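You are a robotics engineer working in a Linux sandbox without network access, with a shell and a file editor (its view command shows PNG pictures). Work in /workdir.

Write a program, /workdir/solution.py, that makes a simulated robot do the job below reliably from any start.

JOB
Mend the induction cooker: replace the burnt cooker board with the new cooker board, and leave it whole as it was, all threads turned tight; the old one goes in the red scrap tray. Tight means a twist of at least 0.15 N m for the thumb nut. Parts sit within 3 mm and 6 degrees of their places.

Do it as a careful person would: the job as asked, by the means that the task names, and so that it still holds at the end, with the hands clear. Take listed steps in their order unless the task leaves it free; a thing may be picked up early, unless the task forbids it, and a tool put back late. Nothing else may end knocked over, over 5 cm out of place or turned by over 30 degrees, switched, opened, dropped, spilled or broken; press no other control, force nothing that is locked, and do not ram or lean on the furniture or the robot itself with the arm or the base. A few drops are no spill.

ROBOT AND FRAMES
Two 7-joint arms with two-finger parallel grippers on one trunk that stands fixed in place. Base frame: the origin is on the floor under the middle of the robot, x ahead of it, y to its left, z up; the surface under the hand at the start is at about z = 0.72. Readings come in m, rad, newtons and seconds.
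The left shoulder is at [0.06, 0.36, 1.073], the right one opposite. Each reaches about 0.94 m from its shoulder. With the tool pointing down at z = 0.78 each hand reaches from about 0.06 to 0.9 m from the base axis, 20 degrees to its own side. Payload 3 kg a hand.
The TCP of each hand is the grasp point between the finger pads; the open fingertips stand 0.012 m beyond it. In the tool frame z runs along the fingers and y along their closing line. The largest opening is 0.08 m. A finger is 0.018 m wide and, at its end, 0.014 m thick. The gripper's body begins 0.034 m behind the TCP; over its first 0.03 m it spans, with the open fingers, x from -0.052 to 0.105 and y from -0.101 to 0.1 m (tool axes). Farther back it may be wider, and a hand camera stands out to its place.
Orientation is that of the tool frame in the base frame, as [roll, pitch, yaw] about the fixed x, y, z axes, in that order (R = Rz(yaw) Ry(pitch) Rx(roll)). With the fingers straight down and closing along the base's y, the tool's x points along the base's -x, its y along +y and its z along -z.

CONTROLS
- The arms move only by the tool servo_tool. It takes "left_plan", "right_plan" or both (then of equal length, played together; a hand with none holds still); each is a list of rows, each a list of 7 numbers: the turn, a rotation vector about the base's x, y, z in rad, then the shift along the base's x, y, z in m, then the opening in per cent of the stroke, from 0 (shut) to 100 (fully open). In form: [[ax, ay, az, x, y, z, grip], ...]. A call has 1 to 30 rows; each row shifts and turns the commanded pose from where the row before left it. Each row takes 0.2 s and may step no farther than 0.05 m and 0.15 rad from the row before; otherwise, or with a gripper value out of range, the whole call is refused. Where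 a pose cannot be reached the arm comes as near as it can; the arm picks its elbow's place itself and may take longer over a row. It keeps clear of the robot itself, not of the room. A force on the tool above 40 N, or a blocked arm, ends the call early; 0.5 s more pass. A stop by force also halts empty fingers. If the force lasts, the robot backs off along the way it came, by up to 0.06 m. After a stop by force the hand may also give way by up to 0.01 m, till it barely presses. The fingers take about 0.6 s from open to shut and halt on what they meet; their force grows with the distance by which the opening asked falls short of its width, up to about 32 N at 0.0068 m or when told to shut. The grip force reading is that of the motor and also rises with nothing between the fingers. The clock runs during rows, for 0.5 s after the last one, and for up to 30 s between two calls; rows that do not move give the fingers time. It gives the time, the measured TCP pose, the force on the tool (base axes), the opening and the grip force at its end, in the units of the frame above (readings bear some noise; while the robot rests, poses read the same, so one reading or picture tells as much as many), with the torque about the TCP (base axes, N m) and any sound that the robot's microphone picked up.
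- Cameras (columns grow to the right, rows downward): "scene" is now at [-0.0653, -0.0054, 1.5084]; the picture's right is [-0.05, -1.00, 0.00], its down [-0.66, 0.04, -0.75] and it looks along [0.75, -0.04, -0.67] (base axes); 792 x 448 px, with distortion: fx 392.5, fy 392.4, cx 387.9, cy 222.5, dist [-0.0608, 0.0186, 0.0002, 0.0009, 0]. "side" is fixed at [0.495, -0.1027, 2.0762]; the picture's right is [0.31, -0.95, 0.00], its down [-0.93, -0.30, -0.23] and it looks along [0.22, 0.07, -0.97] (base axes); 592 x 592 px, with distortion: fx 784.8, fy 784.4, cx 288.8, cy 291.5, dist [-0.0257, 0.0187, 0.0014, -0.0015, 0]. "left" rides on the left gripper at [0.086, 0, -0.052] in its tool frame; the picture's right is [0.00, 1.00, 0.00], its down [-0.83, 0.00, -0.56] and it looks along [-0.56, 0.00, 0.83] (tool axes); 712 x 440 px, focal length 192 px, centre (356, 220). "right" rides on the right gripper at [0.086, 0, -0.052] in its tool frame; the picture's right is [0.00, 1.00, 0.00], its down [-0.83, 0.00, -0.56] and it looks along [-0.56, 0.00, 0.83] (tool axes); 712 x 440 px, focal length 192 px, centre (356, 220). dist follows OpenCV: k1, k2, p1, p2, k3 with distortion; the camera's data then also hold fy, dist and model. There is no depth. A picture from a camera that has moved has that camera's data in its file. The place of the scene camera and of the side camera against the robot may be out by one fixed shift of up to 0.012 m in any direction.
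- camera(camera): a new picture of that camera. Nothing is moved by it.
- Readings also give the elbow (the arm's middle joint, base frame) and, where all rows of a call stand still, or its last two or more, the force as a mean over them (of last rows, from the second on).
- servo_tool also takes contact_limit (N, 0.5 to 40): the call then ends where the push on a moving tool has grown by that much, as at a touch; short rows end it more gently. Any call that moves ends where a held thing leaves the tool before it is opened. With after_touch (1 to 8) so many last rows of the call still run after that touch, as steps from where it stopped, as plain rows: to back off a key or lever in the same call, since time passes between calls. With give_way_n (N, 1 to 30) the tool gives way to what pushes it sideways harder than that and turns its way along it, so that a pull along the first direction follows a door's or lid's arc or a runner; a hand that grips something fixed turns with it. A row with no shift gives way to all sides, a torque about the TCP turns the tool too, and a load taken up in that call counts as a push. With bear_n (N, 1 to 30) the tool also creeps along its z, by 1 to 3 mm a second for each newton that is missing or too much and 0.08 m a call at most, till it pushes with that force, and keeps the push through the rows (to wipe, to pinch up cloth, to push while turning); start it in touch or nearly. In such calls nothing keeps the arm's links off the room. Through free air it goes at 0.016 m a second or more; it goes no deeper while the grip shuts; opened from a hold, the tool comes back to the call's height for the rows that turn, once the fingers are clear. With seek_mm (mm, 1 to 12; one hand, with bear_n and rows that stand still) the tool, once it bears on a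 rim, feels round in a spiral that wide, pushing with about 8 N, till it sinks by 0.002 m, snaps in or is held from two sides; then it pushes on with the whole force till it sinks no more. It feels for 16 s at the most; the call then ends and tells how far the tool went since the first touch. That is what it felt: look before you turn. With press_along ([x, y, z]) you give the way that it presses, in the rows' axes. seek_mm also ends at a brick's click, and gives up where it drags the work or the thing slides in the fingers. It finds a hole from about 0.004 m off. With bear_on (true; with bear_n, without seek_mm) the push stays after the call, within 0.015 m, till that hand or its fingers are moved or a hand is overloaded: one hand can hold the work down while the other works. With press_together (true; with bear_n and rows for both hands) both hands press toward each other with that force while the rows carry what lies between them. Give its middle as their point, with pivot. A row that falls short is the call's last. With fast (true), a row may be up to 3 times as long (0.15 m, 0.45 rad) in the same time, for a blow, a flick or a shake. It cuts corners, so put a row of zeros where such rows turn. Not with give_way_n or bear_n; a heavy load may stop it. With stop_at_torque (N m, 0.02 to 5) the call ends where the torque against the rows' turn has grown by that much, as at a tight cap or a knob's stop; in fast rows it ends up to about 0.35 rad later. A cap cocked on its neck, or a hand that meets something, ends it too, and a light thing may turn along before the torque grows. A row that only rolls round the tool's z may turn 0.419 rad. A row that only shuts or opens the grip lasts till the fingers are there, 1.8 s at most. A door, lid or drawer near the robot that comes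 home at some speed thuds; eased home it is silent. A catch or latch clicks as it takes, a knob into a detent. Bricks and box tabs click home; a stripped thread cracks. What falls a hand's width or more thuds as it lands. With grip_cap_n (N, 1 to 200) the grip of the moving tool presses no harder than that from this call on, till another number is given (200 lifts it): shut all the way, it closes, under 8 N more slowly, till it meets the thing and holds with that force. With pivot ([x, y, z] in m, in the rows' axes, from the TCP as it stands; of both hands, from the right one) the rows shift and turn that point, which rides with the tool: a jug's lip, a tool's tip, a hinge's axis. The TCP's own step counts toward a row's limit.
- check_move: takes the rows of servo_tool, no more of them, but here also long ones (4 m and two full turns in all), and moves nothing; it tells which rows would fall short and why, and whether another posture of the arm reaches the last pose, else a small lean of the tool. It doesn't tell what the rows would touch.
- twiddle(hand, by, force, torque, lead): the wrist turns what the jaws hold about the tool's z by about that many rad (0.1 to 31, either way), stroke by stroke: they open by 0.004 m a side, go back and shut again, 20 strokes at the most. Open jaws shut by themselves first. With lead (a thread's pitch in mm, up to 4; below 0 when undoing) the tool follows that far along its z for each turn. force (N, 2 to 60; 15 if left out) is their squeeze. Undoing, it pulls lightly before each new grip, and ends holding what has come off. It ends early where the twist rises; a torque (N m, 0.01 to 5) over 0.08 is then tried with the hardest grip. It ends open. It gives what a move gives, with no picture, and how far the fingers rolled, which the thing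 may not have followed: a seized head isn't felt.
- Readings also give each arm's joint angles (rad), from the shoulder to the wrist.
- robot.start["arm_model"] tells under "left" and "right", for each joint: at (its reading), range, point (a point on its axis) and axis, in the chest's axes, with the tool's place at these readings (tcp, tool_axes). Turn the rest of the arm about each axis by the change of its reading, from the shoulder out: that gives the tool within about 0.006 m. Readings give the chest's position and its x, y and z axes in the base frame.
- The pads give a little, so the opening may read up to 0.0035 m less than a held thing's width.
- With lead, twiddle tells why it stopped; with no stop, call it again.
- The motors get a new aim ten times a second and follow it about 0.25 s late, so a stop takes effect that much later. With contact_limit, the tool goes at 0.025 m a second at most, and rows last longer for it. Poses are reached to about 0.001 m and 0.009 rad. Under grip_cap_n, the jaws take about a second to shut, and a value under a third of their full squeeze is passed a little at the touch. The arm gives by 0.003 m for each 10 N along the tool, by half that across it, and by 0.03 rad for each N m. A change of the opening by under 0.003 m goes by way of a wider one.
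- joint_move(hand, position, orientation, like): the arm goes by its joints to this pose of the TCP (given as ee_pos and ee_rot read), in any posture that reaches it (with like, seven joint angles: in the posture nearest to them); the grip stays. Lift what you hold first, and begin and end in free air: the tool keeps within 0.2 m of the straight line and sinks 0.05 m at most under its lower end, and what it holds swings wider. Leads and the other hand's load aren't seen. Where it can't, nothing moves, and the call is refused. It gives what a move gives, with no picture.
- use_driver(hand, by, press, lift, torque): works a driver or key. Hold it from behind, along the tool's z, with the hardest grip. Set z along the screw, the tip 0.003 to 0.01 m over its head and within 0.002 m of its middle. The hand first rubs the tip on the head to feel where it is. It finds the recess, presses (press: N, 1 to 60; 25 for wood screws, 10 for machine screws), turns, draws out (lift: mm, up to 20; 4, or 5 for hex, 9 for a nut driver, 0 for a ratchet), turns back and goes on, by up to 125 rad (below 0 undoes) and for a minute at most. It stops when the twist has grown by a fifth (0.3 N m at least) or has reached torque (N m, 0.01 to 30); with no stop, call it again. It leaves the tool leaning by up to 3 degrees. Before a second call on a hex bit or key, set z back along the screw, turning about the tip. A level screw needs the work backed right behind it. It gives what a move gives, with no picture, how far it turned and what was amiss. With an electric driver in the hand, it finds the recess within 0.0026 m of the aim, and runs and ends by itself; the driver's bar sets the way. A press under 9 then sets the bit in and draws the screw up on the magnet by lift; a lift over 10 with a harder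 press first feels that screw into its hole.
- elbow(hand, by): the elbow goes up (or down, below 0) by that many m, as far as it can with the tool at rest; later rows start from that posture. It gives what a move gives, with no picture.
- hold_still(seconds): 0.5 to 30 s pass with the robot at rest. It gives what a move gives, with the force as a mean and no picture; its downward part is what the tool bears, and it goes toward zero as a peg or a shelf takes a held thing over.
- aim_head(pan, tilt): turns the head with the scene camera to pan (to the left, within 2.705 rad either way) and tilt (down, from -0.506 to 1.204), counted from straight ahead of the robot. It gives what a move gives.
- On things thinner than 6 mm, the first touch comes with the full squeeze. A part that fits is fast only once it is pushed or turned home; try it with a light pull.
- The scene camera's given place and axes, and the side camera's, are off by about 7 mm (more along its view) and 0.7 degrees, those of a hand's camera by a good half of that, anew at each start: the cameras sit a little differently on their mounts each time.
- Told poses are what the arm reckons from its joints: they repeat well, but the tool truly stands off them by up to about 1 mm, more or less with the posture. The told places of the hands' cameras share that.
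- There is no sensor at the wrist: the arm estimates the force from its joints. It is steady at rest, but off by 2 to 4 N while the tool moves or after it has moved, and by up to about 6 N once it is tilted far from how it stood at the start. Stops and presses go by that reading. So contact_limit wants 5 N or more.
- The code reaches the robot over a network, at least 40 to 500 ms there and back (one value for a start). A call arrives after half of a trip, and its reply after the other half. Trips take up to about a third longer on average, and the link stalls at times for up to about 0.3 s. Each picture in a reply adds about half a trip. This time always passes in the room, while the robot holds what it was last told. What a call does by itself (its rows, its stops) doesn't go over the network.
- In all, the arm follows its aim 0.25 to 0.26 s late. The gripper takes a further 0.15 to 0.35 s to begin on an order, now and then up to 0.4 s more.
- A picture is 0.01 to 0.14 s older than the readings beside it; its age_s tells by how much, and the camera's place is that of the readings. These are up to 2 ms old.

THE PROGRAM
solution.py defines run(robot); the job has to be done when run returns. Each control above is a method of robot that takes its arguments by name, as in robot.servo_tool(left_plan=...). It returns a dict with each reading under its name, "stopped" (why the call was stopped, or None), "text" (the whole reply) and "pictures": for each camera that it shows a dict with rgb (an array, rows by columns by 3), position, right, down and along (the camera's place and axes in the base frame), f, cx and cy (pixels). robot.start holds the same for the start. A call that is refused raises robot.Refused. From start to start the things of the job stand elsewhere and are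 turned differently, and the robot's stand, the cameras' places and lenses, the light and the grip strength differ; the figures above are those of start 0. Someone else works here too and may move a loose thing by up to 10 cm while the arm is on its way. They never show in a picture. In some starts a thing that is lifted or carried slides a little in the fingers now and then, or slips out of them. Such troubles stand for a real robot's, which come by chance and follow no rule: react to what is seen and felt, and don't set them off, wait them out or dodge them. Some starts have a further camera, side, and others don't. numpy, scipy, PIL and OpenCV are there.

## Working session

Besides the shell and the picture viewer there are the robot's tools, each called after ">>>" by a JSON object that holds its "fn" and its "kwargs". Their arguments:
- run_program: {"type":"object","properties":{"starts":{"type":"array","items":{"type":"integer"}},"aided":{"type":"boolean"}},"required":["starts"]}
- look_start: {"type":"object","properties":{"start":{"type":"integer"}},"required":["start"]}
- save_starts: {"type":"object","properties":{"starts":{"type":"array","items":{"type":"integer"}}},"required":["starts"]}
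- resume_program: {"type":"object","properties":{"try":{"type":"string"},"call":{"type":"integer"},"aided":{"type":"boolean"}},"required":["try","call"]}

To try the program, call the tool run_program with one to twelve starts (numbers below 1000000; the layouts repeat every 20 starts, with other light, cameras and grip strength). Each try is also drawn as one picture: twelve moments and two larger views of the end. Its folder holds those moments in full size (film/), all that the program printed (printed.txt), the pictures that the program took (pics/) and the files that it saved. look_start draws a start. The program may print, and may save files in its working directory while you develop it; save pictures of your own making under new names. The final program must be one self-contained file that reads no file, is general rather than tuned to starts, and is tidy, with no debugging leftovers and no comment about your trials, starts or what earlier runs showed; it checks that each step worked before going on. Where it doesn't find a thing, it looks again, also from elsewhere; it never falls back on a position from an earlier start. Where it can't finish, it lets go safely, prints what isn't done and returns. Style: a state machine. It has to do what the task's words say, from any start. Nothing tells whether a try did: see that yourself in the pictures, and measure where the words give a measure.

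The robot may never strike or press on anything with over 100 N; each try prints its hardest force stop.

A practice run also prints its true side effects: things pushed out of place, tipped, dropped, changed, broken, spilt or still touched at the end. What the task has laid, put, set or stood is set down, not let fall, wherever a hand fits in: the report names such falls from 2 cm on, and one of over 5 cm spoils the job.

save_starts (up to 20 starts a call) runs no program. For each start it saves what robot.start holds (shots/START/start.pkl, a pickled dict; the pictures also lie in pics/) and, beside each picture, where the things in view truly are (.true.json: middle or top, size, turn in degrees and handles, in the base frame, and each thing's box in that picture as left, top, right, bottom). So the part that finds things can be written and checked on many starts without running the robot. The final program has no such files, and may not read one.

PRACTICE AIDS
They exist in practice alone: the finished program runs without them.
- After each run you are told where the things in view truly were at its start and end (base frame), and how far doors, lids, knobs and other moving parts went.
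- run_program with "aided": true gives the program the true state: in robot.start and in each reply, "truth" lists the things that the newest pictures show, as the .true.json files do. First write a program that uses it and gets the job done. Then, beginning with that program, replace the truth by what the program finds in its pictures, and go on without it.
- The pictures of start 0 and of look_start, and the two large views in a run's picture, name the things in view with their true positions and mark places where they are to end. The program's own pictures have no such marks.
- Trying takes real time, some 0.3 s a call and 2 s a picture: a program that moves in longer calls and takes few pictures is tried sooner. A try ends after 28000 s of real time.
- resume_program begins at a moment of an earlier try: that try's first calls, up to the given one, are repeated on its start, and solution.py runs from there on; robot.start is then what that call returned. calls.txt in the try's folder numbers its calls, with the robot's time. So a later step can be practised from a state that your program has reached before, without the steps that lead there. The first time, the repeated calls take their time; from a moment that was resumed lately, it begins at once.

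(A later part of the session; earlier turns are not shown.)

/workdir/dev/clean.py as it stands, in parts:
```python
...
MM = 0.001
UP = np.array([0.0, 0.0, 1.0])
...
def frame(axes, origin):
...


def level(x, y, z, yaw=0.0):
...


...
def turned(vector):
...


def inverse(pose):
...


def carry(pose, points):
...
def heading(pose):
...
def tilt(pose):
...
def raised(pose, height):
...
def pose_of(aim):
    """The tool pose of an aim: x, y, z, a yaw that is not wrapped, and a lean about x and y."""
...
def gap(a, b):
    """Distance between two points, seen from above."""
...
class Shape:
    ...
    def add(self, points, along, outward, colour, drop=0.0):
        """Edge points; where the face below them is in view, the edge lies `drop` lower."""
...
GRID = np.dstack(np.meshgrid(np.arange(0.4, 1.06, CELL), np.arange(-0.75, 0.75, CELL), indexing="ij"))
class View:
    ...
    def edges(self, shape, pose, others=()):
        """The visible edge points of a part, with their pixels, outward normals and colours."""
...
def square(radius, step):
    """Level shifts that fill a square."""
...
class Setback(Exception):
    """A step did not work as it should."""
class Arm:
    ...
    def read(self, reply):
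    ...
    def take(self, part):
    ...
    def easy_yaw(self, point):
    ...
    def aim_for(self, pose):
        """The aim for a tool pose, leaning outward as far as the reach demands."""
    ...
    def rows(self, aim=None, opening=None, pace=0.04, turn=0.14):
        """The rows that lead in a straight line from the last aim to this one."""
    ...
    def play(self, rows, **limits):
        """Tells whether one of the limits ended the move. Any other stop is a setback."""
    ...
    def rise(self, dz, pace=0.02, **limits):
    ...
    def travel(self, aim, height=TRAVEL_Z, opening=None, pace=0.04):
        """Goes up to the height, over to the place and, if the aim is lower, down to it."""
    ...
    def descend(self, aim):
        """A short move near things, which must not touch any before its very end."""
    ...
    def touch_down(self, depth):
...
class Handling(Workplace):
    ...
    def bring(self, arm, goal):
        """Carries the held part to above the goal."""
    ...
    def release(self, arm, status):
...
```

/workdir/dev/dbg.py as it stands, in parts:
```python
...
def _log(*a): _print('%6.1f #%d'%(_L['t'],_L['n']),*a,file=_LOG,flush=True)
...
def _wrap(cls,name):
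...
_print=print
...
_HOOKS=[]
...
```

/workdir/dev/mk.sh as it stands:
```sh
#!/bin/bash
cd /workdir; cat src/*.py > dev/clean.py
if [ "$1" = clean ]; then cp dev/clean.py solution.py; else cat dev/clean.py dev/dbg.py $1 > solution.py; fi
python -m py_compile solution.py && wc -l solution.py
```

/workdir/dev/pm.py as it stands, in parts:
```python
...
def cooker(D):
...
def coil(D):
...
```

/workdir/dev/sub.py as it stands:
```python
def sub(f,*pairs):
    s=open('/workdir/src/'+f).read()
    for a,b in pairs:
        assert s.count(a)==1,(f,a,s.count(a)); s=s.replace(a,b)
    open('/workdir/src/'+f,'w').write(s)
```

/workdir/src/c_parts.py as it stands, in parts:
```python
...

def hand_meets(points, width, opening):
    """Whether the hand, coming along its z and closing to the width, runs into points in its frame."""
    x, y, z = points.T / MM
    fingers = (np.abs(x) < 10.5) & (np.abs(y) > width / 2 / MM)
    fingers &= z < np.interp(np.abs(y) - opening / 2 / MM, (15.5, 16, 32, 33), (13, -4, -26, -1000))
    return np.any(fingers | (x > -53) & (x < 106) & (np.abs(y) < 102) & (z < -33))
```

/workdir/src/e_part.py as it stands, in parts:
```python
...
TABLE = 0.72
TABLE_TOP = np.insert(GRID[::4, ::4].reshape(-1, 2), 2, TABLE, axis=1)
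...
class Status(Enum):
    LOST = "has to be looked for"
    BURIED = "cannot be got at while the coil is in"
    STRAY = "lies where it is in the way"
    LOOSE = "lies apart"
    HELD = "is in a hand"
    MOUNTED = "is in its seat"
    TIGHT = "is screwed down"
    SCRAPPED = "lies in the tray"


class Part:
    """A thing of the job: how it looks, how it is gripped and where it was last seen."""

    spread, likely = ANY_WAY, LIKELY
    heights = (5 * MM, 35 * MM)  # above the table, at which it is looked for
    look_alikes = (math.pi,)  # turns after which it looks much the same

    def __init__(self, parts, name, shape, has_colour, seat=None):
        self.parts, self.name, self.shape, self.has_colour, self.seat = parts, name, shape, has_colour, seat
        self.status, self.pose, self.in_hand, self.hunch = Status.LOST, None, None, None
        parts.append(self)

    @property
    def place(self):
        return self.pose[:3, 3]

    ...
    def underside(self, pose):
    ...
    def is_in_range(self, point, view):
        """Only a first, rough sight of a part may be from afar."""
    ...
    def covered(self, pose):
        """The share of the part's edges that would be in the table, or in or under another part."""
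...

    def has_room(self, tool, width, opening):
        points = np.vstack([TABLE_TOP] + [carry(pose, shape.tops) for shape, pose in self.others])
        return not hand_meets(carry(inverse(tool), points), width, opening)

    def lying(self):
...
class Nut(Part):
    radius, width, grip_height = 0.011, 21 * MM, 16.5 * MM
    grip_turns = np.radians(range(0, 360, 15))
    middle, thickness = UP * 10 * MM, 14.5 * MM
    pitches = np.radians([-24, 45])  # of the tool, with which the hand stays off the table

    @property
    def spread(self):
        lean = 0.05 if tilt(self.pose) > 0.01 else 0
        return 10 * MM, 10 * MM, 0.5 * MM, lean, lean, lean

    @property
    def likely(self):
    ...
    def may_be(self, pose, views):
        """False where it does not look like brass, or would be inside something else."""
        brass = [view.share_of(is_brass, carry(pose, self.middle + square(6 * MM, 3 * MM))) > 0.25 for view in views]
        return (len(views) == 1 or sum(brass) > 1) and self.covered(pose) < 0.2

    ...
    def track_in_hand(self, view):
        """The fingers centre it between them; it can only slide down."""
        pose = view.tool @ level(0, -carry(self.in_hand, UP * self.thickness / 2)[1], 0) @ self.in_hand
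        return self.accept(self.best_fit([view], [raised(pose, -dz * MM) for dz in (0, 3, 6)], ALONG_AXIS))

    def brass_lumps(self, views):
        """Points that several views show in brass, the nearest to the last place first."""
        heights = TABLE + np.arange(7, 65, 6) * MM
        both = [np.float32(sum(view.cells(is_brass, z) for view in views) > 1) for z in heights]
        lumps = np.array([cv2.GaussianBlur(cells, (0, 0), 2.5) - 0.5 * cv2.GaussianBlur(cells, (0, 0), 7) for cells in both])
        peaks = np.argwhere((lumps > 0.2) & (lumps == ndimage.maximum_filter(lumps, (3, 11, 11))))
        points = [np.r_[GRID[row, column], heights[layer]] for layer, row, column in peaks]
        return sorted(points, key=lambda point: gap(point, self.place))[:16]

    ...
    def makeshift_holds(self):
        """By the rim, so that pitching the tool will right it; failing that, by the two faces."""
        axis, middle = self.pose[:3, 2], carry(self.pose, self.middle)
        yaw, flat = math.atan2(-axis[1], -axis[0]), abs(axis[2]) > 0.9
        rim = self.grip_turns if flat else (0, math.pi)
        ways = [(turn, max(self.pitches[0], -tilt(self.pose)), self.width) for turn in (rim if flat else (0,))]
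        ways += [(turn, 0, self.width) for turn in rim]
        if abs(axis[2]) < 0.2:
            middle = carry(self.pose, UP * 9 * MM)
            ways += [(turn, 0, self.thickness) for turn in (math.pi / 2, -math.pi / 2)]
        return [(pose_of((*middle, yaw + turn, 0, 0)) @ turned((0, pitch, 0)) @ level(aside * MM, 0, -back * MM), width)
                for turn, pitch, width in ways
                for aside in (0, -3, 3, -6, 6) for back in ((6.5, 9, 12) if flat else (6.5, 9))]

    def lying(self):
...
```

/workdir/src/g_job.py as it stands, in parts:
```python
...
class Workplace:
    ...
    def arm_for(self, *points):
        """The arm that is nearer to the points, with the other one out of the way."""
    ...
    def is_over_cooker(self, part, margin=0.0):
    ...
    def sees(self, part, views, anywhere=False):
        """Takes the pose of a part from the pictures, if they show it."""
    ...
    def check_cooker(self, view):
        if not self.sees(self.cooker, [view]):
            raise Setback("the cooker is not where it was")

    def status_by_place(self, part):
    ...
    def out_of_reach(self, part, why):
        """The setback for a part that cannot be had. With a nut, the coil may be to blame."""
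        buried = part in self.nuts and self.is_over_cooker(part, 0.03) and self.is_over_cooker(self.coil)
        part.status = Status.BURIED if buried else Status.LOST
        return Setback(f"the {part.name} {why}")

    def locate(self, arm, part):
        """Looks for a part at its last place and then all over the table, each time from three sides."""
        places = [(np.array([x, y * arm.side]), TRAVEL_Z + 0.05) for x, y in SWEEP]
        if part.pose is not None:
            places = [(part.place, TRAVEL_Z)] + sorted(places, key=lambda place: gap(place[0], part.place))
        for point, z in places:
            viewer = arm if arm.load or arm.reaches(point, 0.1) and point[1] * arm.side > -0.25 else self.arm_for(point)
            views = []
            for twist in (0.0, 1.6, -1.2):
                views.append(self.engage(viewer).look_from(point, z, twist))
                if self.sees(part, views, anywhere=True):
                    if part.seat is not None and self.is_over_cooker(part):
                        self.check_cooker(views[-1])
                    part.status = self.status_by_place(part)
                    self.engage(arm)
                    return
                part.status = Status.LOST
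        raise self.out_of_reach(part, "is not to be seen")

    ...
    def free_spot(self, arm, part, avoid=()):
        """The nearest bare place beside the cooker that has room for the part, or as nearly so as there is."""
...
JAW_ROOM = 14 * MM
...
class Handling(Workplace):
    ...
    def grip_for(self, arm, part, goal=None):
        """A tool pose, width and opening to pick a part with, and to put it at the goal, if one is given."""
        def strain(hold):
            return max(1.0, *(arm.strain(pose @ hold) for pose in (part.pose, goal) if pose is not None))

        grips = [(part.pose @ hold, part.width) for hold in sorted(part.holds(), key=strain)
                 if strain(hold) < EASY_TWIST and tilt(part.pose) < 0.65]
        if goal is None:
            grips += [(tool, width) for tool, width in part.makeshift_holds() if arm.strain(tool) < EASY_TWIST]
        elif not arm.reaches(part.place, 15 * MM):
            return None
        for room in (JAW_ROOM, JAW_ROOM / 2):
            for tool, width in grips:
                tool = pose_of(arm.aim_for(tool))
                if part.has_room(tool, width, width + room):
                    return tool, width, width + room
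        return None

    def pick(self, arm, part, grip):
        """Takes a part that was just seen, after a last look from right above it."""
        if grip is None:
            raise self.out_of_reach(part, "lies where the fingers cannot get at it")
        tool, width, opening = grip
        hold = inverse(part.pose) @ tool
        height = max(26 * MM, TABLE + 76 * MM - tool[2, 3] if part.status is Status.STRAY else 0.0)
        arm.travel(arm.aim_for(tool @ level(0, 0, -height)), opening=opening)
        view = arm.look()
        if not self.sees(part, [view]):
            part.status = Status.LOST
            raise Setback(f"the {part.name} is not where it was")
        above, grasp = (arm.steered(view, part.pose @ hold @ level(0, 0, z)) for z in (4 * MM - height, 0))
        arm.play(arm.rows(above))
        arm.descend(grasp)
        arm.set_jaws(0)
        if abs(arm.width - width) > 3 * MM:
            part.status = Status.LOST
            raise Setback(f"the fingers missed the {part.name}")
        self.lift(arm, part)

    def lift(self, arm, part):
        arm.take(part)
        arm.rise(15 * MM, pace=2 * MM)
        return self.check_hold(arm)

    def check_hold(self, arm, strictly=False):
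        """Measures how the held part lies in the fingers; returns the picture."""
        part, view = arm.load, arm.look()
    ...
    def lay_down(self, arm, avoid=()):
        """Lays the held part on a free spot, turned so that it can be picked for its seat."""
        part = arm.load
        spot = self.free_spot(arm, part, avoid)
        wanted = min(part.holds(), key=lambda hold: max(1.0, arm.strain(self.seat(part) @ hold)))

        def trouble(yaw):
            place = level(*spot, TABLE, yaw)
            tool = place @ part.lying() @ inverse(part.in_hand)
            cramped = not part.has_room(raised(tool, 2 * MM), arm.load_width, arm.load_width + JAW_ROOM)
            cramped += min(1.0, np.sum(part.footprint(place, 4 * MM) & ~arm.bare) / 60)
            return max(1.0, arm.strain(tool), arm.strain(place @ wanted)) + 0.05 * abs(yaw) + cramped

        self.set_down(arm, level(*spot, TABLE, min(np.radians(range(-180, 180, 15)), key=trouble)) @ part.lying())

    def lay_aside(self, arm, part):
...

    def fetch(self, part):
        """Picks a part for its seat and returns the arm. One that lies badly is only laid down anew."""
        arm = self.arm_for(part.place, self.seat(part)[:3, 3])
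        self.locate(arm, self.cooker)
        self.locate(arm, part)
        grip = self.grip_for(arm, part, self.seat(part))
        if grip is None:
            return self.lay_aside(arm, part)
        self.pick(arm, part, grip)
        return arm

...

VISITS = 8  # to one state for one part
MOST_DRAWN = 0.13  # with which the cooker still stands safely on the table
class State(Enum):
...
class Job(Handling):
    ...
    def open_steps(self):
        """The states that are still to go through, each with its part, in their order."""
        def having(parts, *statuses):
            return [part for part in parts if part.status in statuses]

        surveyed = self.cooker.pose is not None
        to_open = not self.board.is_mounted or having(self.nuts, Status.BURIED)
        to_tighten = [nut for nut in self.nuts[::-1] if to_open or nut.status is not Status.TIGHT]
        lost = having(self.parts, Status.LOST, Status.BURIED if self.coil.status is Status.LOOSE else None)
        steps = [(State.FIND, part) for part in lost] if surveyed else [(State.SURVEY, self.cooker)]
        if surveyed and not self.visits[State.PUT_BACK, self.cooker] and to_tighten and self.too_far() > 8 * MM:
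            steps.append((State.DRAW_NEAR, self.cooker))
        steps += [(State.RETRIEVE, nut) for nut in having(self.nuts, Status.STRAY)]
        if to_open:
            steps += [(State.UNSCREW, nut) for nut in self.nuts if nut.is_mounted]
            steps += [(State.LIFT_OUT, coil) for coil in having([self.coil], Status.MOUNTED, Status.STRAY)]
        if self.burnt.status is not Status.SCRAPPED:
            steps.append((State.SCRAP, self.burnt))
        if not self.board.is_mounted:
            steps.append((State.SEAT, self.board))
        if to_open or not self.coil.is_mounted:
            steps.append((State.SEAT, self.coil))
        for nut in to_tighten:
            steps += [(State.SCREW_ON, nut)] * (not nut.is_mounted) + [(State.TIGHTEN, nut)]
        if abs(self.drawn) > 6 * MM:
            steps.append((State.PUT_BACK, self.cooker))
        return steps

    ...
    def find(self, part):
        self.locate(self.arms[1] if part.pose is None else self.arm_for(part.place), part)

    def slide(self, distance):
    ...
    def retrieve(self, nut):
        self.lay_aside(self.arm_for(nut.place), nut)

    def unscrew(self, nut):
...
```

```bash
cd /workdir && cat > /tmp/e1.py <<'EOF'
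exec(open('/workdir/dev/sub.py').read())
sub('e_part.py',
('''        """By the rim, so that pitching the tool will right it; failing that, by the two faces."""
        axis, middle = self.pose[:3, 2], carry(self.pose, self.middle)
        yaw, flat = math.atan2(-axis[1], -axis[0]), abs(axis[2]) > 0.9
        rim = self.grip_turns if flat else (0, math.pi)
        ways = [(turn, max(self.pitches[0], -tilt(self.pose)), self.width) for turn in (rim if flat else (0,))]
        ways += [(turn, 0, self.width) for turn in rim]
        if abs(axis[2]) < 0.2:
            middle = carry(self.pose, UP * 9 * MM)
            ways += [(turn, 0, self.thickness) for turn in (math.pi / 2, -math.pi / 2)]
        return [(pose_of((*middle, yaw + turn, 0, 0)) @ turned((0, pitch, 0)) @ level(aside * MM, 0, -back * MM), width)
                for turn, pitch, width in ways
                for aside in (0, -3, 3, -6, 6) for back in ((6.5, 9, 12) if flat else (6.5, 9))]
''',
'''        """By the rim, so that pitching the tool will right it; failing that, from any side."""
        axis, middle = self.pose[:3, 2], carry(self.pose, self.middle)
        yaw, flat = math.atan2(-axis[1], -axis[0]), abs(axis[2]) > 0.9
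        turns = sorted(self.grip_turns, key=lambda turn: abs(math.sin(2 * turn)) + 0.1 * abs(math.sin(turn)))
        ways = [(turn, max(self.pitches[0], -tilt(self.pose))) for turn in (turns if flat else (0,))]
        for turn, pitch in ways + [(turn, 0) for turn in turns]:
            tool = pose_of((*middle, yaw + turn, 0, 0)) @ turned((0, pitch, 0))
            across = carry(inverse(tool) @ self.pose, self.shape.edges[:, :3])[:, 1]
            for aside in (0, -3, 3, -6, 6):
                for back in (6.5, 9, 12) if flat else (6.5, 9):
                    yield tool @ level(aside * MM, (across.min() + across.max()) / 2, -back * MM), np.ptp(across) - MM
'''),
('''    def has_room(self, tool, width, opening):
        points = np.vstack([TABLE_TOP] + [carry(pose, shape.tops) for shape, pose in self.others])
        return not hand_meets(carry(inverse(tool), points), width, opening)
''',
'''    def obstacles(self, place):
        """Points on the table and on the other things that a hand at the place might meet."""
        points = np.vstack([TABLE_TOP] + [carry(pose, shape.tops) for shape, pose in self.others])
        return points[np.linalg.norm(points[:, :2] - place[:2], axis=1) < 0.16]
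'''),
('''        return (len(views) == 1 or sum(brass) > 1) and self.covered(pose) < 0.2''',
 '''        return (len(views) == 1 or sum(brass) > 1) and self.is_in_range(pose[:3, 3], views[-1]) and self.covered(pose) < 0.2'''),
('''        points = [np.r_[GRID[row, column], heights[layer]] for layer, row, column in peaks]
        return sorted(points, key=lambda point: gap(point, self.place))[:16]''',
'''        points = [np.r_[GRID[row, column], heights[layer]] for layer, row, column in peaks]
        return sorted((p for p in points if self.is_in_range(p, views[-1])), key=lambda p: gap(p, self.place))[:16]'''),
)
sub('c_parts.py',
('''def hand_meets(points, width, opening):
    """Whether the hand, coming along its z and closing to the width, runs into points in its frame."""
    x, y, z = points.T / MM
''','''def hand_meets(points, tool, width, opening):
    """Whether the hand, coming along its z to the tool pose and closing to the width, runs into one of the points."""
    x, y, z = carry(inverse(tool), points).T / MM
'''))
sub('g_job.py',
('''        for room in (JAW_ROOM, JAW_ROOM / 2):
            for tool, width in grips:
                tool = pose_of(arm.aim_for(tool))
                if part.has_room(tool, width, width + room):
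''','''        obstacles = part.obstacles(part.place)
        for room in (JAW_ROOM, JAW_ROOM / 2):
            for tool, width in grips:
                tool = pose_of(arm.aim_for(tool))
                if not hand_meets(obstacles, tool, width, width + room):
'''),
('''        spot = self.free_spot(arm, part, avoid)
        wanted''','''        spot = self.free_spot(arm, part, avoid)
        obstacles = part.obstacles(spot)
        wanted'''),
('''cramped = not part.has_room(raised(tool, 2 * MM), arm.load_width, arm.load_width + JAW_ROOM)''',
 '''cramped = float(hand_meets(obstacles, raised(tool, 2 * MM), arm.load_width, arm.load_width + JAW_ROOM))'''),
)
EOF
python /tmp/e1.py && OMP_NUM_THREADS=1 timeout 500 python dev/griptest.py 100
```

```text
up with board 94 without 94 of 100 7s
down with board 82 without 89 of 100 12s
side with board 90 without 90 of 100 4s
[('up', 119, 101), ('up', 112, -102), ('up', 115, 96), ('up', 115, 100), ('up', -15, 104), ('up', 118, -102), ('down', 114, -88), ('down', -86, 98), ('down', 118, -97), ('down', -82, 104), ('down', 112, -92), ('down', -88, -104), ('down', 111, -104), ('down', -93, -98), ('down', -82, -22), ('down', -92, 92), ('down', 109, -94), ('side', -80, 92), ('side', -22, 95), ('side', -87, -96), ('side', -100, 95), ('side', -102, -34), ('side', -103, 18), ('side', -86, 37), ('side', -88, 93), ('side', 111, -84), ('side', -95, 23)]
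(array([ 0.681,  0.075,  0.745, -0.057,  0.   , -0.   ]), (np.float64(0.022695303263658692), np.float64(0.03669530326365869)))
(array([ 0.681,  0.075,  0.745, -0.057,  0.   , -0.   ]), (np.float64(0.022695303263658692), np.float64(0.03669530326365869)))
(array([ 0.713,  0.088,  0.744, -0.848,  0.   , -0.   ]), (np.float64(0.021555269619035092), np.float64(0.035555269619035094)))
(array([ 0.713,  0.088,  0.741, -0.848,  0.   , -0.   ]), (np.float64(0.021555269619035092), np.float64(0.035555269619035094)))
```

```bash
cd /workdir && cat > /tmp/e2.py <<'EOF'
exec(open('/workdir/dev/sub.py').read())
sub('e_part.py',
('''    BURIED = "cannot be got at while the coil is in"''','''    BURIED = "cannot be got at till more is taken out of the cooker"'''),
('''    look_alikes = (math.pi,)  # turns after which it looks much the same
''','''    look_alikes = (math.pi,)  # turns after which it looks much the same
    give = 3 * MM  # by which the grip may turn out narrower than planned
'''),
('''    middle, thickness = UP * 10 * MM, 14.5 * MM
''','''    middle, give = UP * 10 * MM, 12 * MM
'''),
('''-carry(self.in_hand, UP * self.thickness / 2)[1]''','''-carry(self.in_hand, UP * 7.3 * MM)[1]'''),
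)
sub('g_job.py',
('''        if not self.sees(self.cooker, [view]):
            raise''','''        if not self.sees(self.cooker, [view]):
            self.cooker.status = Status.LOST
            raise'''),
('''        """The setback for a part that cannot be had. With a nut, the coil may be to blame."""
        buried = part in self.nuts and self.is_over_cooker(part, 0.03) and self.is_over_cooker(self.coil)
        part.status = Status.BURIED if buried else Status.LOST
''','''        """The setback for a part that cannot be had. With a nut, what is still in the cooker may be to blame."""
        buried = part in self.nuts and self.is_over_cooker(part, 0.03) and any(map(self.is_over_cooker, (self.coil, self.burnt)))
        part.status = Status.BURIED if buried else Status.LOST
'''),
('''                    if part.seat is not None and self.is_over_cooker(part):
                        self.check_cooker(views[-1])
''','''                    if part.seat is not None and self.is_over_cooker(part):
                        self.sees(self.cooker, views)
'''),
('''        if abs(arm.width - width) > 3 * MM:''','''        if not max(width - part.give, 11 * MM) < arm.width < width + 3 * MM:'''),
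('''        arm.take(part)
        arm.rise(15 * MM, pace=2 * MM)
''','''        arm.take(part)
        for nut in self.nuts:
            if nut.status is Status.BURIED and part not in self.nuts:
                nut.status = Status.LOST
        arm.rise(15 * MM, pace=2 * MM)
'''),
('''    def fetch(self, part):''','''    def drag(self, arm, nut):
        """Draws a nut into the open, with the shut fingertips pressed on it."""
        obstacles, middle = nut.obstacles(nut.place), carry(nut.pose, nut.middle)
        middle[2] = carry(nut.pose, nut.shape.edges[:, :3])[:, 2].max() + 12 * MM
        walls = obstacles[obstacles[:, 2] > nut.underside(nut.pose) + 3 * MM]
        way = max(square(15 * MM, 5 * MM), key=lambda way: min((gap(wall, middle + way) for wall in walls), default=0))
        aims = [arm.aim_for(pose_of((*middle + shift, arm.easy_yaw(middle) + yaw, 0, 0)))
                for shift in sorted(square(8 * MM, 2 * MM), key=np.linalg.norm) for yaw in np.radians(range(-90, 90, 15))]
        for aim in aims:
            if not any(hand_meets(obstacles, level(*share * way) @ pose_of(aim), 0, 0) for share in (0, 0.5, 1)):
                nut.status = Status.LOST
                arm.travel(aim + np.r_[UP * 25 * MM, 0, 0, 0], opening=0)
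                arm.touch_down(30 * MM)
                arm.play(arm.rows(arm.aim + np.r_[way, 0, 0, 0], pace=2 * MM), bear_n=6)
                arm.rise(30 * MM, pace=6 * MM)
                return self.locate(arm, nut)
        raise self.out_of_reach(nut, "lies where the fingers cannot get at it")

    def fetch(self, part):'''),
('''        lost = having(self.parts, Status.LOST, Status.BURIED if self.coil.status is Status.LOOSE else None)
        steps = [(State.FIND, part) for part in lost] if surveyed''','''        steps = [(State.FIND, part) for part in having(self.parts, Status.LOST)] if surveyed'''),
('''        self.locate(self.arms[1] if part.pose is None else self.arm_for(part.place), part)
''','''        if part.pose is None:
            self.locate(self.arms[1], part)
        self.locate(self.arm_for(part.place), part)
'''),
('''        self.lay_aside(self.arm_for(nut.place), nut)
''','''        """Picks the nut if there is room to, else drags it; every third time, the other way round."""
        arm = self.arm_for(nut.place)
        has_room, swap = self.grip_for(arm, nut) is not None, self.visits[State.RETRIEVE, nut] % 3 == 0
        (self.drag if has_room == swap else self.lay_aside)(arm, nut)
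'''),
('VISITS = 8 ','VISITS = 10 '),
)
EOF
python /tmp/e2.py && grep -n "thickness\|has_room" src/*.py; cat dev/resume.py
```

```text
src/g_job.py:567:        has_room, swap = self.grip_for(arm, nut) is not None, self.visits[State.RETRIEVE, nut] % 3 == 0
src/g_job.py:568:        (self.drag if has_room == swap else self.lay_aside)(arm, nut)
"""resume.py RUN CALL [stop-state] : builds solution.py that takes up the job's state at a ===== line."""
import sys,pickle,re,subprocess,numpy as np
name,call=sys.argv[1],int(sys.argv[2]); extra=open(sys.argv[3]).read() if len(sys.argv)>3 else ''
d='/workdir/runs/'+name; recs=pickle.load(open(d+'/views.pkl','rb'))
log=open(d+'/dbg.txt').read().split('\n')
line=[l for l in log if '=====' in l and int(l.split()[1][1:])<=call][-1]; print(line)
st=line.split('|')[1].split(); drawn=float(st[-1])/1e3
poses={}
for r in recs:
    if r['n']<=call:
        poses.update({n:p for n,p in r['others']})
        if r['ok']: poses[r['part']]=r['pose']
exec(open('/workdir/dev/core.py').read()); R=Run(name); mounts={}
for r in recs:
    if r['n']>28 and r['n'] in R.files: mounts.setdefault('left' if 'left' in R.files[r['n']][-9:] else 'right',r['mount'].tolist())
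open('/tmp/x.py','w').write(f'''
def _resume(j):
    _L['n']={call}
    P={ {n:p.tolist() for n,p in poses.items()} }; M={mounts}
    for a in j.arms: a.mount=np.array(M[a.name]); a.opening=a.width
    for p,s in zip(j.parts,{st[:8]}):
        p.status=[x for x in Status if x.name[:3]==s][0]
        if p.name in P: p.pose=np.array(P[p.name])
    j.drawn={drawn}
    for a in j.arms:
        a.bare=np.ones(GRID.shape[:2],bool)
_HOOKS.append(_resume)
'''+extra)
subprocess.run(['/workdir/dev/mk.sh','/tmp/x.py'])
```

```bash
cd /workdir && cat > dev/corner.py <<'EOF'

def _corner(j):
    import random
    rng=random.Random(int(abs(j.arms[0].robot.start['right_ee_pos'][0])*1e5)); done=set(); lay=j.lay_down
    spots={'right':[(116,-101),(-92,-100)],'front':[(-92,30),(-93,-25),(-120,106)],'left':[(-90,100),(116,101),(-8,103)]}
    def f(arm,avoid=()):
        part=arm.load
        if part.name in done or part not in j.nuts: return lay(arm,avoid)
        done.add(part.name); x,y=rng.choice(spots[part.name.split()[0]])
        goal=j.cooker.pose@level(x*MM,y*MM,0); goal=level(*goal[:2,3],TABLE+44*MM,heading(part.pose))
        j.bring(arm,goal); arm.descend(arm.aim_for(goal@inverse(part.in_hand)))
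        _print('DROP',part.name,x,y); _log('!!! DROP',part.name,x,y)
        j.release(arm,Status.LOST); raise Setback('practice drop')
    j.lay_down=f
    j.seat_part=lambda part: (_ for _ in ()).throw(SystemExit)
_wrap(Job,'drag')
_HOOKS.append(_corner)
_run=run
def run(robot):
    try: _run(robot)
    except SystemExit: pass
EOF
dev/mk.sh dev/corner.py
```

```text
1729 solution.py
```

>>> {"fn": "run_program", "kwargs": {"starts": [60,61,63,65,68,69], "aided": true}}

```text
start 60: the program ran to its end; ended at 806 s after 362 calls; force stops 0; side effects: ic base was pushed out of place; picture: runs/023_start60/film.png
truly, at the start (base frame, m): new cooker board middle [0.811, -0.274, 0.744], turned -146.0 degrees; heating coil middle [0.757, 0.01, 0.769], turned -90.0 degrees; thumb nut middle [0.808, -0.069, 0.772], turned -90.0 degrees; thumb nut middle [0.808, 0.089, 0.772], turned -90.0 degrees; thumb nut middle [0.663, 0.01, 0.772], turned -90.0 degrees; burnt cooker board middle [0.815, 0.01, 0.744], turned -90.0 degrees; scrap top [0.836, 0.288, 0.724], turned -92.0 degrees; opened induction cooker middle [0.745, 0.01, 0.745], turned -90.0 degrees; spare board pad middle [0.838, -0.24, 0.725], turned -125.0 degrees; red scrap tray middle [0.836, 0.288, 0.731], turned -92.0 degrees
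truly, at the end (base frame, m): new cooker board middle [0.811, -0.274, 0.744], turned -146.0 degrees; heating coil middle [0.638, 0.349, 0.73], turned -90.0 degrees; thumb nut middle [0.639, -0.203, 0.727], turned 70.0 degrees; thumb nut middle [0.646, 0.22, 0.727], turned 69.0 degrees; thumb nut middle [0.637, -0.255, 0.727], turned 44.0 degrees; burnt cooker board middle [0.835, 0.286, 0.738], turned -92.0 degrees; scrap top [0.836, 0.288, 0.724], turned -92.0 degrees; red scrap tray middle [0.836, 0.288, 0.731], turned -92.0 degrees; opened induction cooker middle [0.673, 0.007, 0.745], turned -91.0 degrees; cooker leaflet middle [1.143, 0.005, 0.853], turned -70.0 degrees; spare board pad middle [0.838, -0.24, 0.725], turned -125.0 degrees
DROP right thumb nut 116 -101
While trying to unscrew the right thumb nut: practice drop [t=209 #99]
DROP front thumb nut -92 30
While trying to unscrew the front thumb nut: practice drop [t=404 #183]
While trying to lay the fallen front thumb nut aside: the front thumb nut lies where the fingers cannot get at it [t=476 #211]
DROP left thumb nut -8 103
While trying to unscrew the left thumb nut: practice drop [t=586 #257]

start 61: the program ran to its end; ended at 793 s after 411 calls; force stops 0; side effects: ic base was pushed out of place; picture: runs/023_start61/film.png
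truly, at the start (base frame, m): new cooker board middle [0.671, -0.246, 0.741], turned -165.0 degrees; heating coil middle [0.757, 0.01, 0.769], turned -90.0 degrees; thumb nut middle [0.808, -0.069, 0.772], turned -90.0 degrees; thumb nut middle [0.808, 0.089, 0.772], turned -90.0 degrees; thumb nut middle [0.663, 0.01, 0.772], turned -90.0 degrees; burnt cooker board middle [0.815, 0.01, 0.744], turned -90.0 degrees; scrap top [0.814, 0.326, 0.724], turned -59.0 degrees; spare board pad middle [0.771, -0.232, 0.725], turned -88.0 degrees; opened induction cooker middle [0.745, 0.01, 0.745], turned -90.0 degrees; red scrap tray middle [0.814, 0.326, 0.731], turned -59.0 degrees
truly, at the end (base frame, m): new cooker board middle [0.671, -0.246, 0.741], turned -165.0 degrees; heating coil middle [0.647, 0.482, 0.73], turned -90.0 degrees; thumb nut middle [0.644, -0.345, 0.727], turned 13.0 degrees; thumb nut middle [0.645, 0.221, 0.727], turned -7.0 degrees; thumb nut middle [0.56, -0.201, 0.727], turned 36.0 degrees; burnt cooker board middle [0.815, 0.325, 0.738], turned -60.0 degrees; scrap top [0.814, 0.326, 0.724], turned -59.0 degrees; red scrap tray middle [0.814, 0.326, 0.731], turned -59.0 degrees; opened induction cooker middle [0.675, 0.011, 0.745], turned -90.0 degrees; spare board pad middle [0.771, -0.232, 0.725], turned -88.0 degrees; cooker leaflet middle [1.157, 0.063, 0.853], turned -90.0 degrees
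DROP right thumb nut -92 -100
While trying to unscrew the right thumb nut: practice drop [t=190 #103]
DROP front thumb nut -92 30
While trying to unscrew the front thumb nut: practice drop [t=330 #178]
While trying to lay the fallen front thumb nut aside: the front thumb nut lies where the fingers cannot get at it [t=419 #211]
DROP left thumb nut -8 103
While trying to unscrew the left thumb nut: practice drop [t=516 #260]
While trying to put the burnt board in the tray: something is in the way of the burnt board [t=740 #377]

start 63: the program ran to its end; ended at 915 s after 408 calls; force stops 0; side effects: ic base was pushed out of place; picture: runs/023_start63/film.png
truly, at the start (base frame, m): new cooker board middle [0.741, -0.214, 0.744], turned 75.0 degrees; heating coil middle [0.757, 0.01, 0.769], turned -90.0 degrees; thumb nut middle [0.808, -0.069, 0.772], turned -90.0 degrees; thumb nut middle [0.808, 0.089, 0.772], turned -90.0 degrees; thumb nut middle [0.663, 0.01, 0.772], turned -90.0 degrees; burnt cooker board middle [0.815, 0.01, 0.744], turned -90.0 degrees; scrap top [0.779, 0.312, 0.724], turned -84.0 degrees; spare board pad middle [0.798, -0.228, 0.725], turned -72.0 degrees; red scrap tray middle [0.779, 0.312, 0.731], turned -84.0 degrees; opened induction cooker middle [0.745, 0.01, 0.745], turned -90.0 degrees
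truly, at the end (base frame, m): new cooker board middle [0.741, -0.214, 0.744], turned 75.0 degrees; heating coil middle [0.644, 0.508, 0.73], turned -90.0 degrees; thumb nut middle [0.645, -0.203, 0.727], turned 63.0 degrees; thumb nut middle [0.643, 0.288, 0.727], turned 53.0 degrees; thumb nut middle [0.637, 0.237, 0.727], turned 91.0 degrees; burnt cooker board middle [0.779, 0.312, 0.738], turned -84.0 degrees; scrap top [0.779, 0.312, 0.724], turned -84.0 degrees; spare board pad middle [0.798, -0.228, 0.725], turned -72.0 degrees; opened induction cooker middle [0.675, 0.009, 0.745], turned -90.0 degrees; red scrap tray middle [0.779, 0.312, 0.731], turned -84.0 degrees
DROP right thumb nut 116 -101
While trying to unscrew the right thumb nut: practice drop [t=210 #102]
While trying to lay the fallen right thumb nut aside: the right thumb nut lies where the fingers cannot get at it [t=276 #128]
DROP front thumb nut -120 106
While trying to unscrew the front thumb nut: practice drop [t=388 #177]
DROP left thumb nut -90 100
While trying to unscrew the left thumb nut: practice drop [t=601 #269]
While trying to lay the fallen left thumb nut aside: the left thumb nut lies where the fingers cannot get at it [t=621 #279]
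While trying to lay the fallen right thumb nut aside: the right thumb nut lies where the fingers cannot get at it [t=746 #330]

start 65: the program ran to its end; ended at 760 s after 385 calls; force stops 0; side effects: ic base was pushed out of place; picture: runs/023_start65/film.png
truly, at the start (base frame, m): new cooker board middle [0.827, -0.288, 0.744], turned 67.0 degrees; heating coil middle [0.757, 0.01, 0.769], turned -90.0 degrees; thumb nut middle [0.808, -0.069, 0.772], turned -90.0 degrees; thumb nut middle [0.808, 0.089, 0.772], turned -90.0 degrees; thumb nut middle [0.663, 0.01, 0.772], turned -90.0 degrees; burnt cooker board middle [0.815, 0.01, 0.744], turned -90.0 degrees; scrap top [0.822, 0.246, 0.724], turned -89.0 degrees; opened induction cooker middle [0.745, 0.01, 0.745], turned -90.0 degrees; red scrap tray middle [0.822, 0.246, 0.731], turned -89.0 degrees; spare board pad middle [0.862, -0.239, 0.725], turned -102.0 degrees
truly, at the end (base frame, m): new cooker board middle [0.827, -0.288, 0.744], turned 67.0 degrees; heating coil middle [0.625, 0.354, 0.73], turned -90.0 degrees; thumb nut middle [0.644, -0.202, 0.727], turned 20.0 degrees; thumb nut middle [0.647, 0.219, 0.727], turned 84.0 degrees; thumb nut middle [0.642, -0.254, 0.727], turned 42.0 degrees; burnt cooker board middle [0.82, 0.248, 0.738], turned -89.0 degrees; scrap top [0.822, 0.246, 0.724], turned -89.0 degrees; red scrap tray middle [0.822, 0.246, 0.731], turned -89.0 degrees; opened induction cooker middle [0.674, 0.009, 0.745], turned -90.0 degrees; cooker leaflet middle [1.114, -0.063, 0.853], turned -93.0 degrees; spare board pad middle [0.862, -0.239, 0.725], turned -102.0 degrees
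DROP right thumb nut -92 -100
While trying to unscrew the right thumb nut: practice drop [t=193 #99]
DROP front thumb nut -92 30
While trying to unscrew the front thumb nut: practice drop [t=342 #176]
While trying to lay the fallen front thumb nut aside: the front thumb nut lies where the fingers cannot get at it [t=406 #204]
DROP left thumb nut 116 101
While trying to unscrew the left thumb nut: practice drop [t=508 #254]
While trying to lay the fallen left thumb nut aside: the left arm fell short of its aim [t=536 #265]

start 68: the program ran to its end; ended at 959 s after 465 calls; force stops 0; side effects: none; picture: runs/023_start68/film.png
truly, at the start (base frame, m): new cooker board middle [0.662, -0.243, 0.741], turned -141.0 degrees; heating coil middle [0.757, 0.01, 0.769], turned -90.0 degrees; thumb nut middle [0.808, -0.069, 0.772], turned -90.0 degrees; thumb nut middle [0.808, 0.089, 0.772], turned -90.0 degrees; thumb nut middle [0.663, 0.01, 0.772], turned -90.0 degrees; burnt cooker board middle [0.815, 0.01, 0.744], turned -90.0 degrees; scrap top [0.779, 0.332, 0.724], turned -105.0 degrees; spare board pad middle [0.763, -0.232, 0.725], turned -105.0 degrees; opened induction cooker middle [0.745, 0.01, 0.745], turned -90.0 degrees; red scrap tray middle [0.779, 0.332, 0.731], turned -105.0 degrees
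truly, at the end (base frame, m): new cooker board middle [0.662, -0.243, 0.741], turned -141.0 degrees; heating coil middle [0.65, 0.532, 0.73], turned -90.0 degrees; thumb nut middle [0.57, -0.202, 0.727], turned 20.0 degrees; thumb nut middle [0.674, 0.111, 0.738], turned 46.0 degrees; thumb nut middle [0.652, 0.11, 0.734], turned 166.0 degrees; burnt cooker board middle [0.778, 0.332, 0.738], turned -105.0 degrees; scrap top [0.779, 0.332, 0.724], turned -105.0 degrees; red scrap tray middle [0.779, 0.332, 0.731], turned -105.0 degrees; spare board pad middle [0.763, -0.232, 0.725], turned -105.0 degrees
DROP right thumb nut -92 -100
While trying to unscrew the right thumb nut: practice drop [t=186 #105]
DROP front thumb nut -120 106
While trying to unscrew the front thumb nut: practice drop [t=323 #180]
While trying to lay the fallen front thumb nut aside: the front thumb nut lies where the fingers cannot get at it [t=389 #210]
DROP left thumb nut -90 100
While trying to unscrew the left thumb nut: practice drop [t=485 #257]
While trying to lay the fallen left thumb nut aside: the left thumb nut lies where the fingers cannot get at it [t=549 #285]
While trying to find the left thumb nut: the left thumb nut is not to be seen [t=734 #360]
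While trying to lay the fallen front thumb nut aside: the hand met something on its way down [t=778 #378]
While trying to lay the fallen front thumb nut aside: the front thumb nut lies where the fingers cannot get at it [t=855 #411]
Not done: lay the fallen front thumb nut aside; lay the fallen left thumb nut aside; put the new board in its seat; put the coil in its seat; set the left thumb nut on its thread; turn the left thumb nut tight; set the front thumb nut on its thread; turn the front thumb nut tight; set the right thumb nut on its thread; turn the right thumb nut tight [t=959 #465]

start 69: the program ran to its end; ended at 987 s after 475 calls; force stops 0; side effects: ic base was pushed out of place; picture: runs/023_start69/film.png
truly, at the start (base frame, m): new cooker board middle [0.798, -0.339, 0.744], turned -71.0 degrees; heating coil middle [0.757, 0.01, 0.769], turned -90.0 degrees; thumb nut middle [0.808, -0.069, 0.772], turned -90.0 degrees; thumb nut middle [0.808, 0.089, 0.772], turned -90.0 degrees; thumb nut middle [0.663, 0.01, 0.772], turned -90.0 degrees; burnt cooker board middle [0.815, 0.01, 0.744], turned -90.0 degrees; scrap top [0.794, 0.282, 0.724], turned -113.0 degrees; red scrap tray middle [0.794, 0.282, 0.731], turned -113.0 degrees; opened induction cooker middle [0.745, 0.01, 0.745], turned -90.0 degrees
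truly, at the end (base frame, m): new cooker board middle [0.798, -0.339, 0.744], turned -71.0 degrees; heating coil middle [0.624, 0.407, 0.73], turned -90.0 degrees; thumb nut middle [0.641, -0.207, 0.727], turned 46.0 degrees; thumb nut middle [0.644, 0.22, 0.727], turned -100.0 degrees; thumb nut middle [0.609, -0.21, 0.727], turned 54.0 degrees; burnt cooker board middle [0.795, 0.287, 0.738], turned 66.0 degrees; scrap top [0.795, 0.286, 0.724], turned -114.0 degrees; red scrap tray middle [0.795, 0.286, 0.731], turned -114.0 degrees; opened induction cooker middle [0.664, 0.047, 0.745], turned -78.0 degrees; spare board pad middle [0.792, -0.256, 0.725], turned -113.0 degrees; cooker leaflet middle [1.145, 0.093, 0.853], turned -86.0 degrees
DROP right thumb nut -92 -100
While trying to unscrew the right thumb nut: practice drop [t=195 #103]
While trying to lay the fallen right thumb nut aside: the hand met something on its way down [t=231 #119]
While trying to lay the fallen right thumb nut aside: the right thumb nut has slipped out of the fingers [t=308 #150]
While trying to lay the fallen right thumb nut aside: the right thumb nut has slipped out of the fingers [t=349 #171]
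DROP front thumb nut -93 -25
While trying to unscrew the front thumb nut: practice drop [t=532 #258]
While trying to lay the fallen front thumb nut aside: stopped in row 17 (right hand): the held thing left the tool [t=649 #303]
DROP left thumb nut 116 101
While trying to unscrew the left thumb nut: practice drop [t=768 #360]
While trying to lay the fallen left thumb nut aside: the left arm fell short of its aim [t=795 #371]
While trying to put the burnt board in the tray: the hand met something on its way down [t=932 #443]
```

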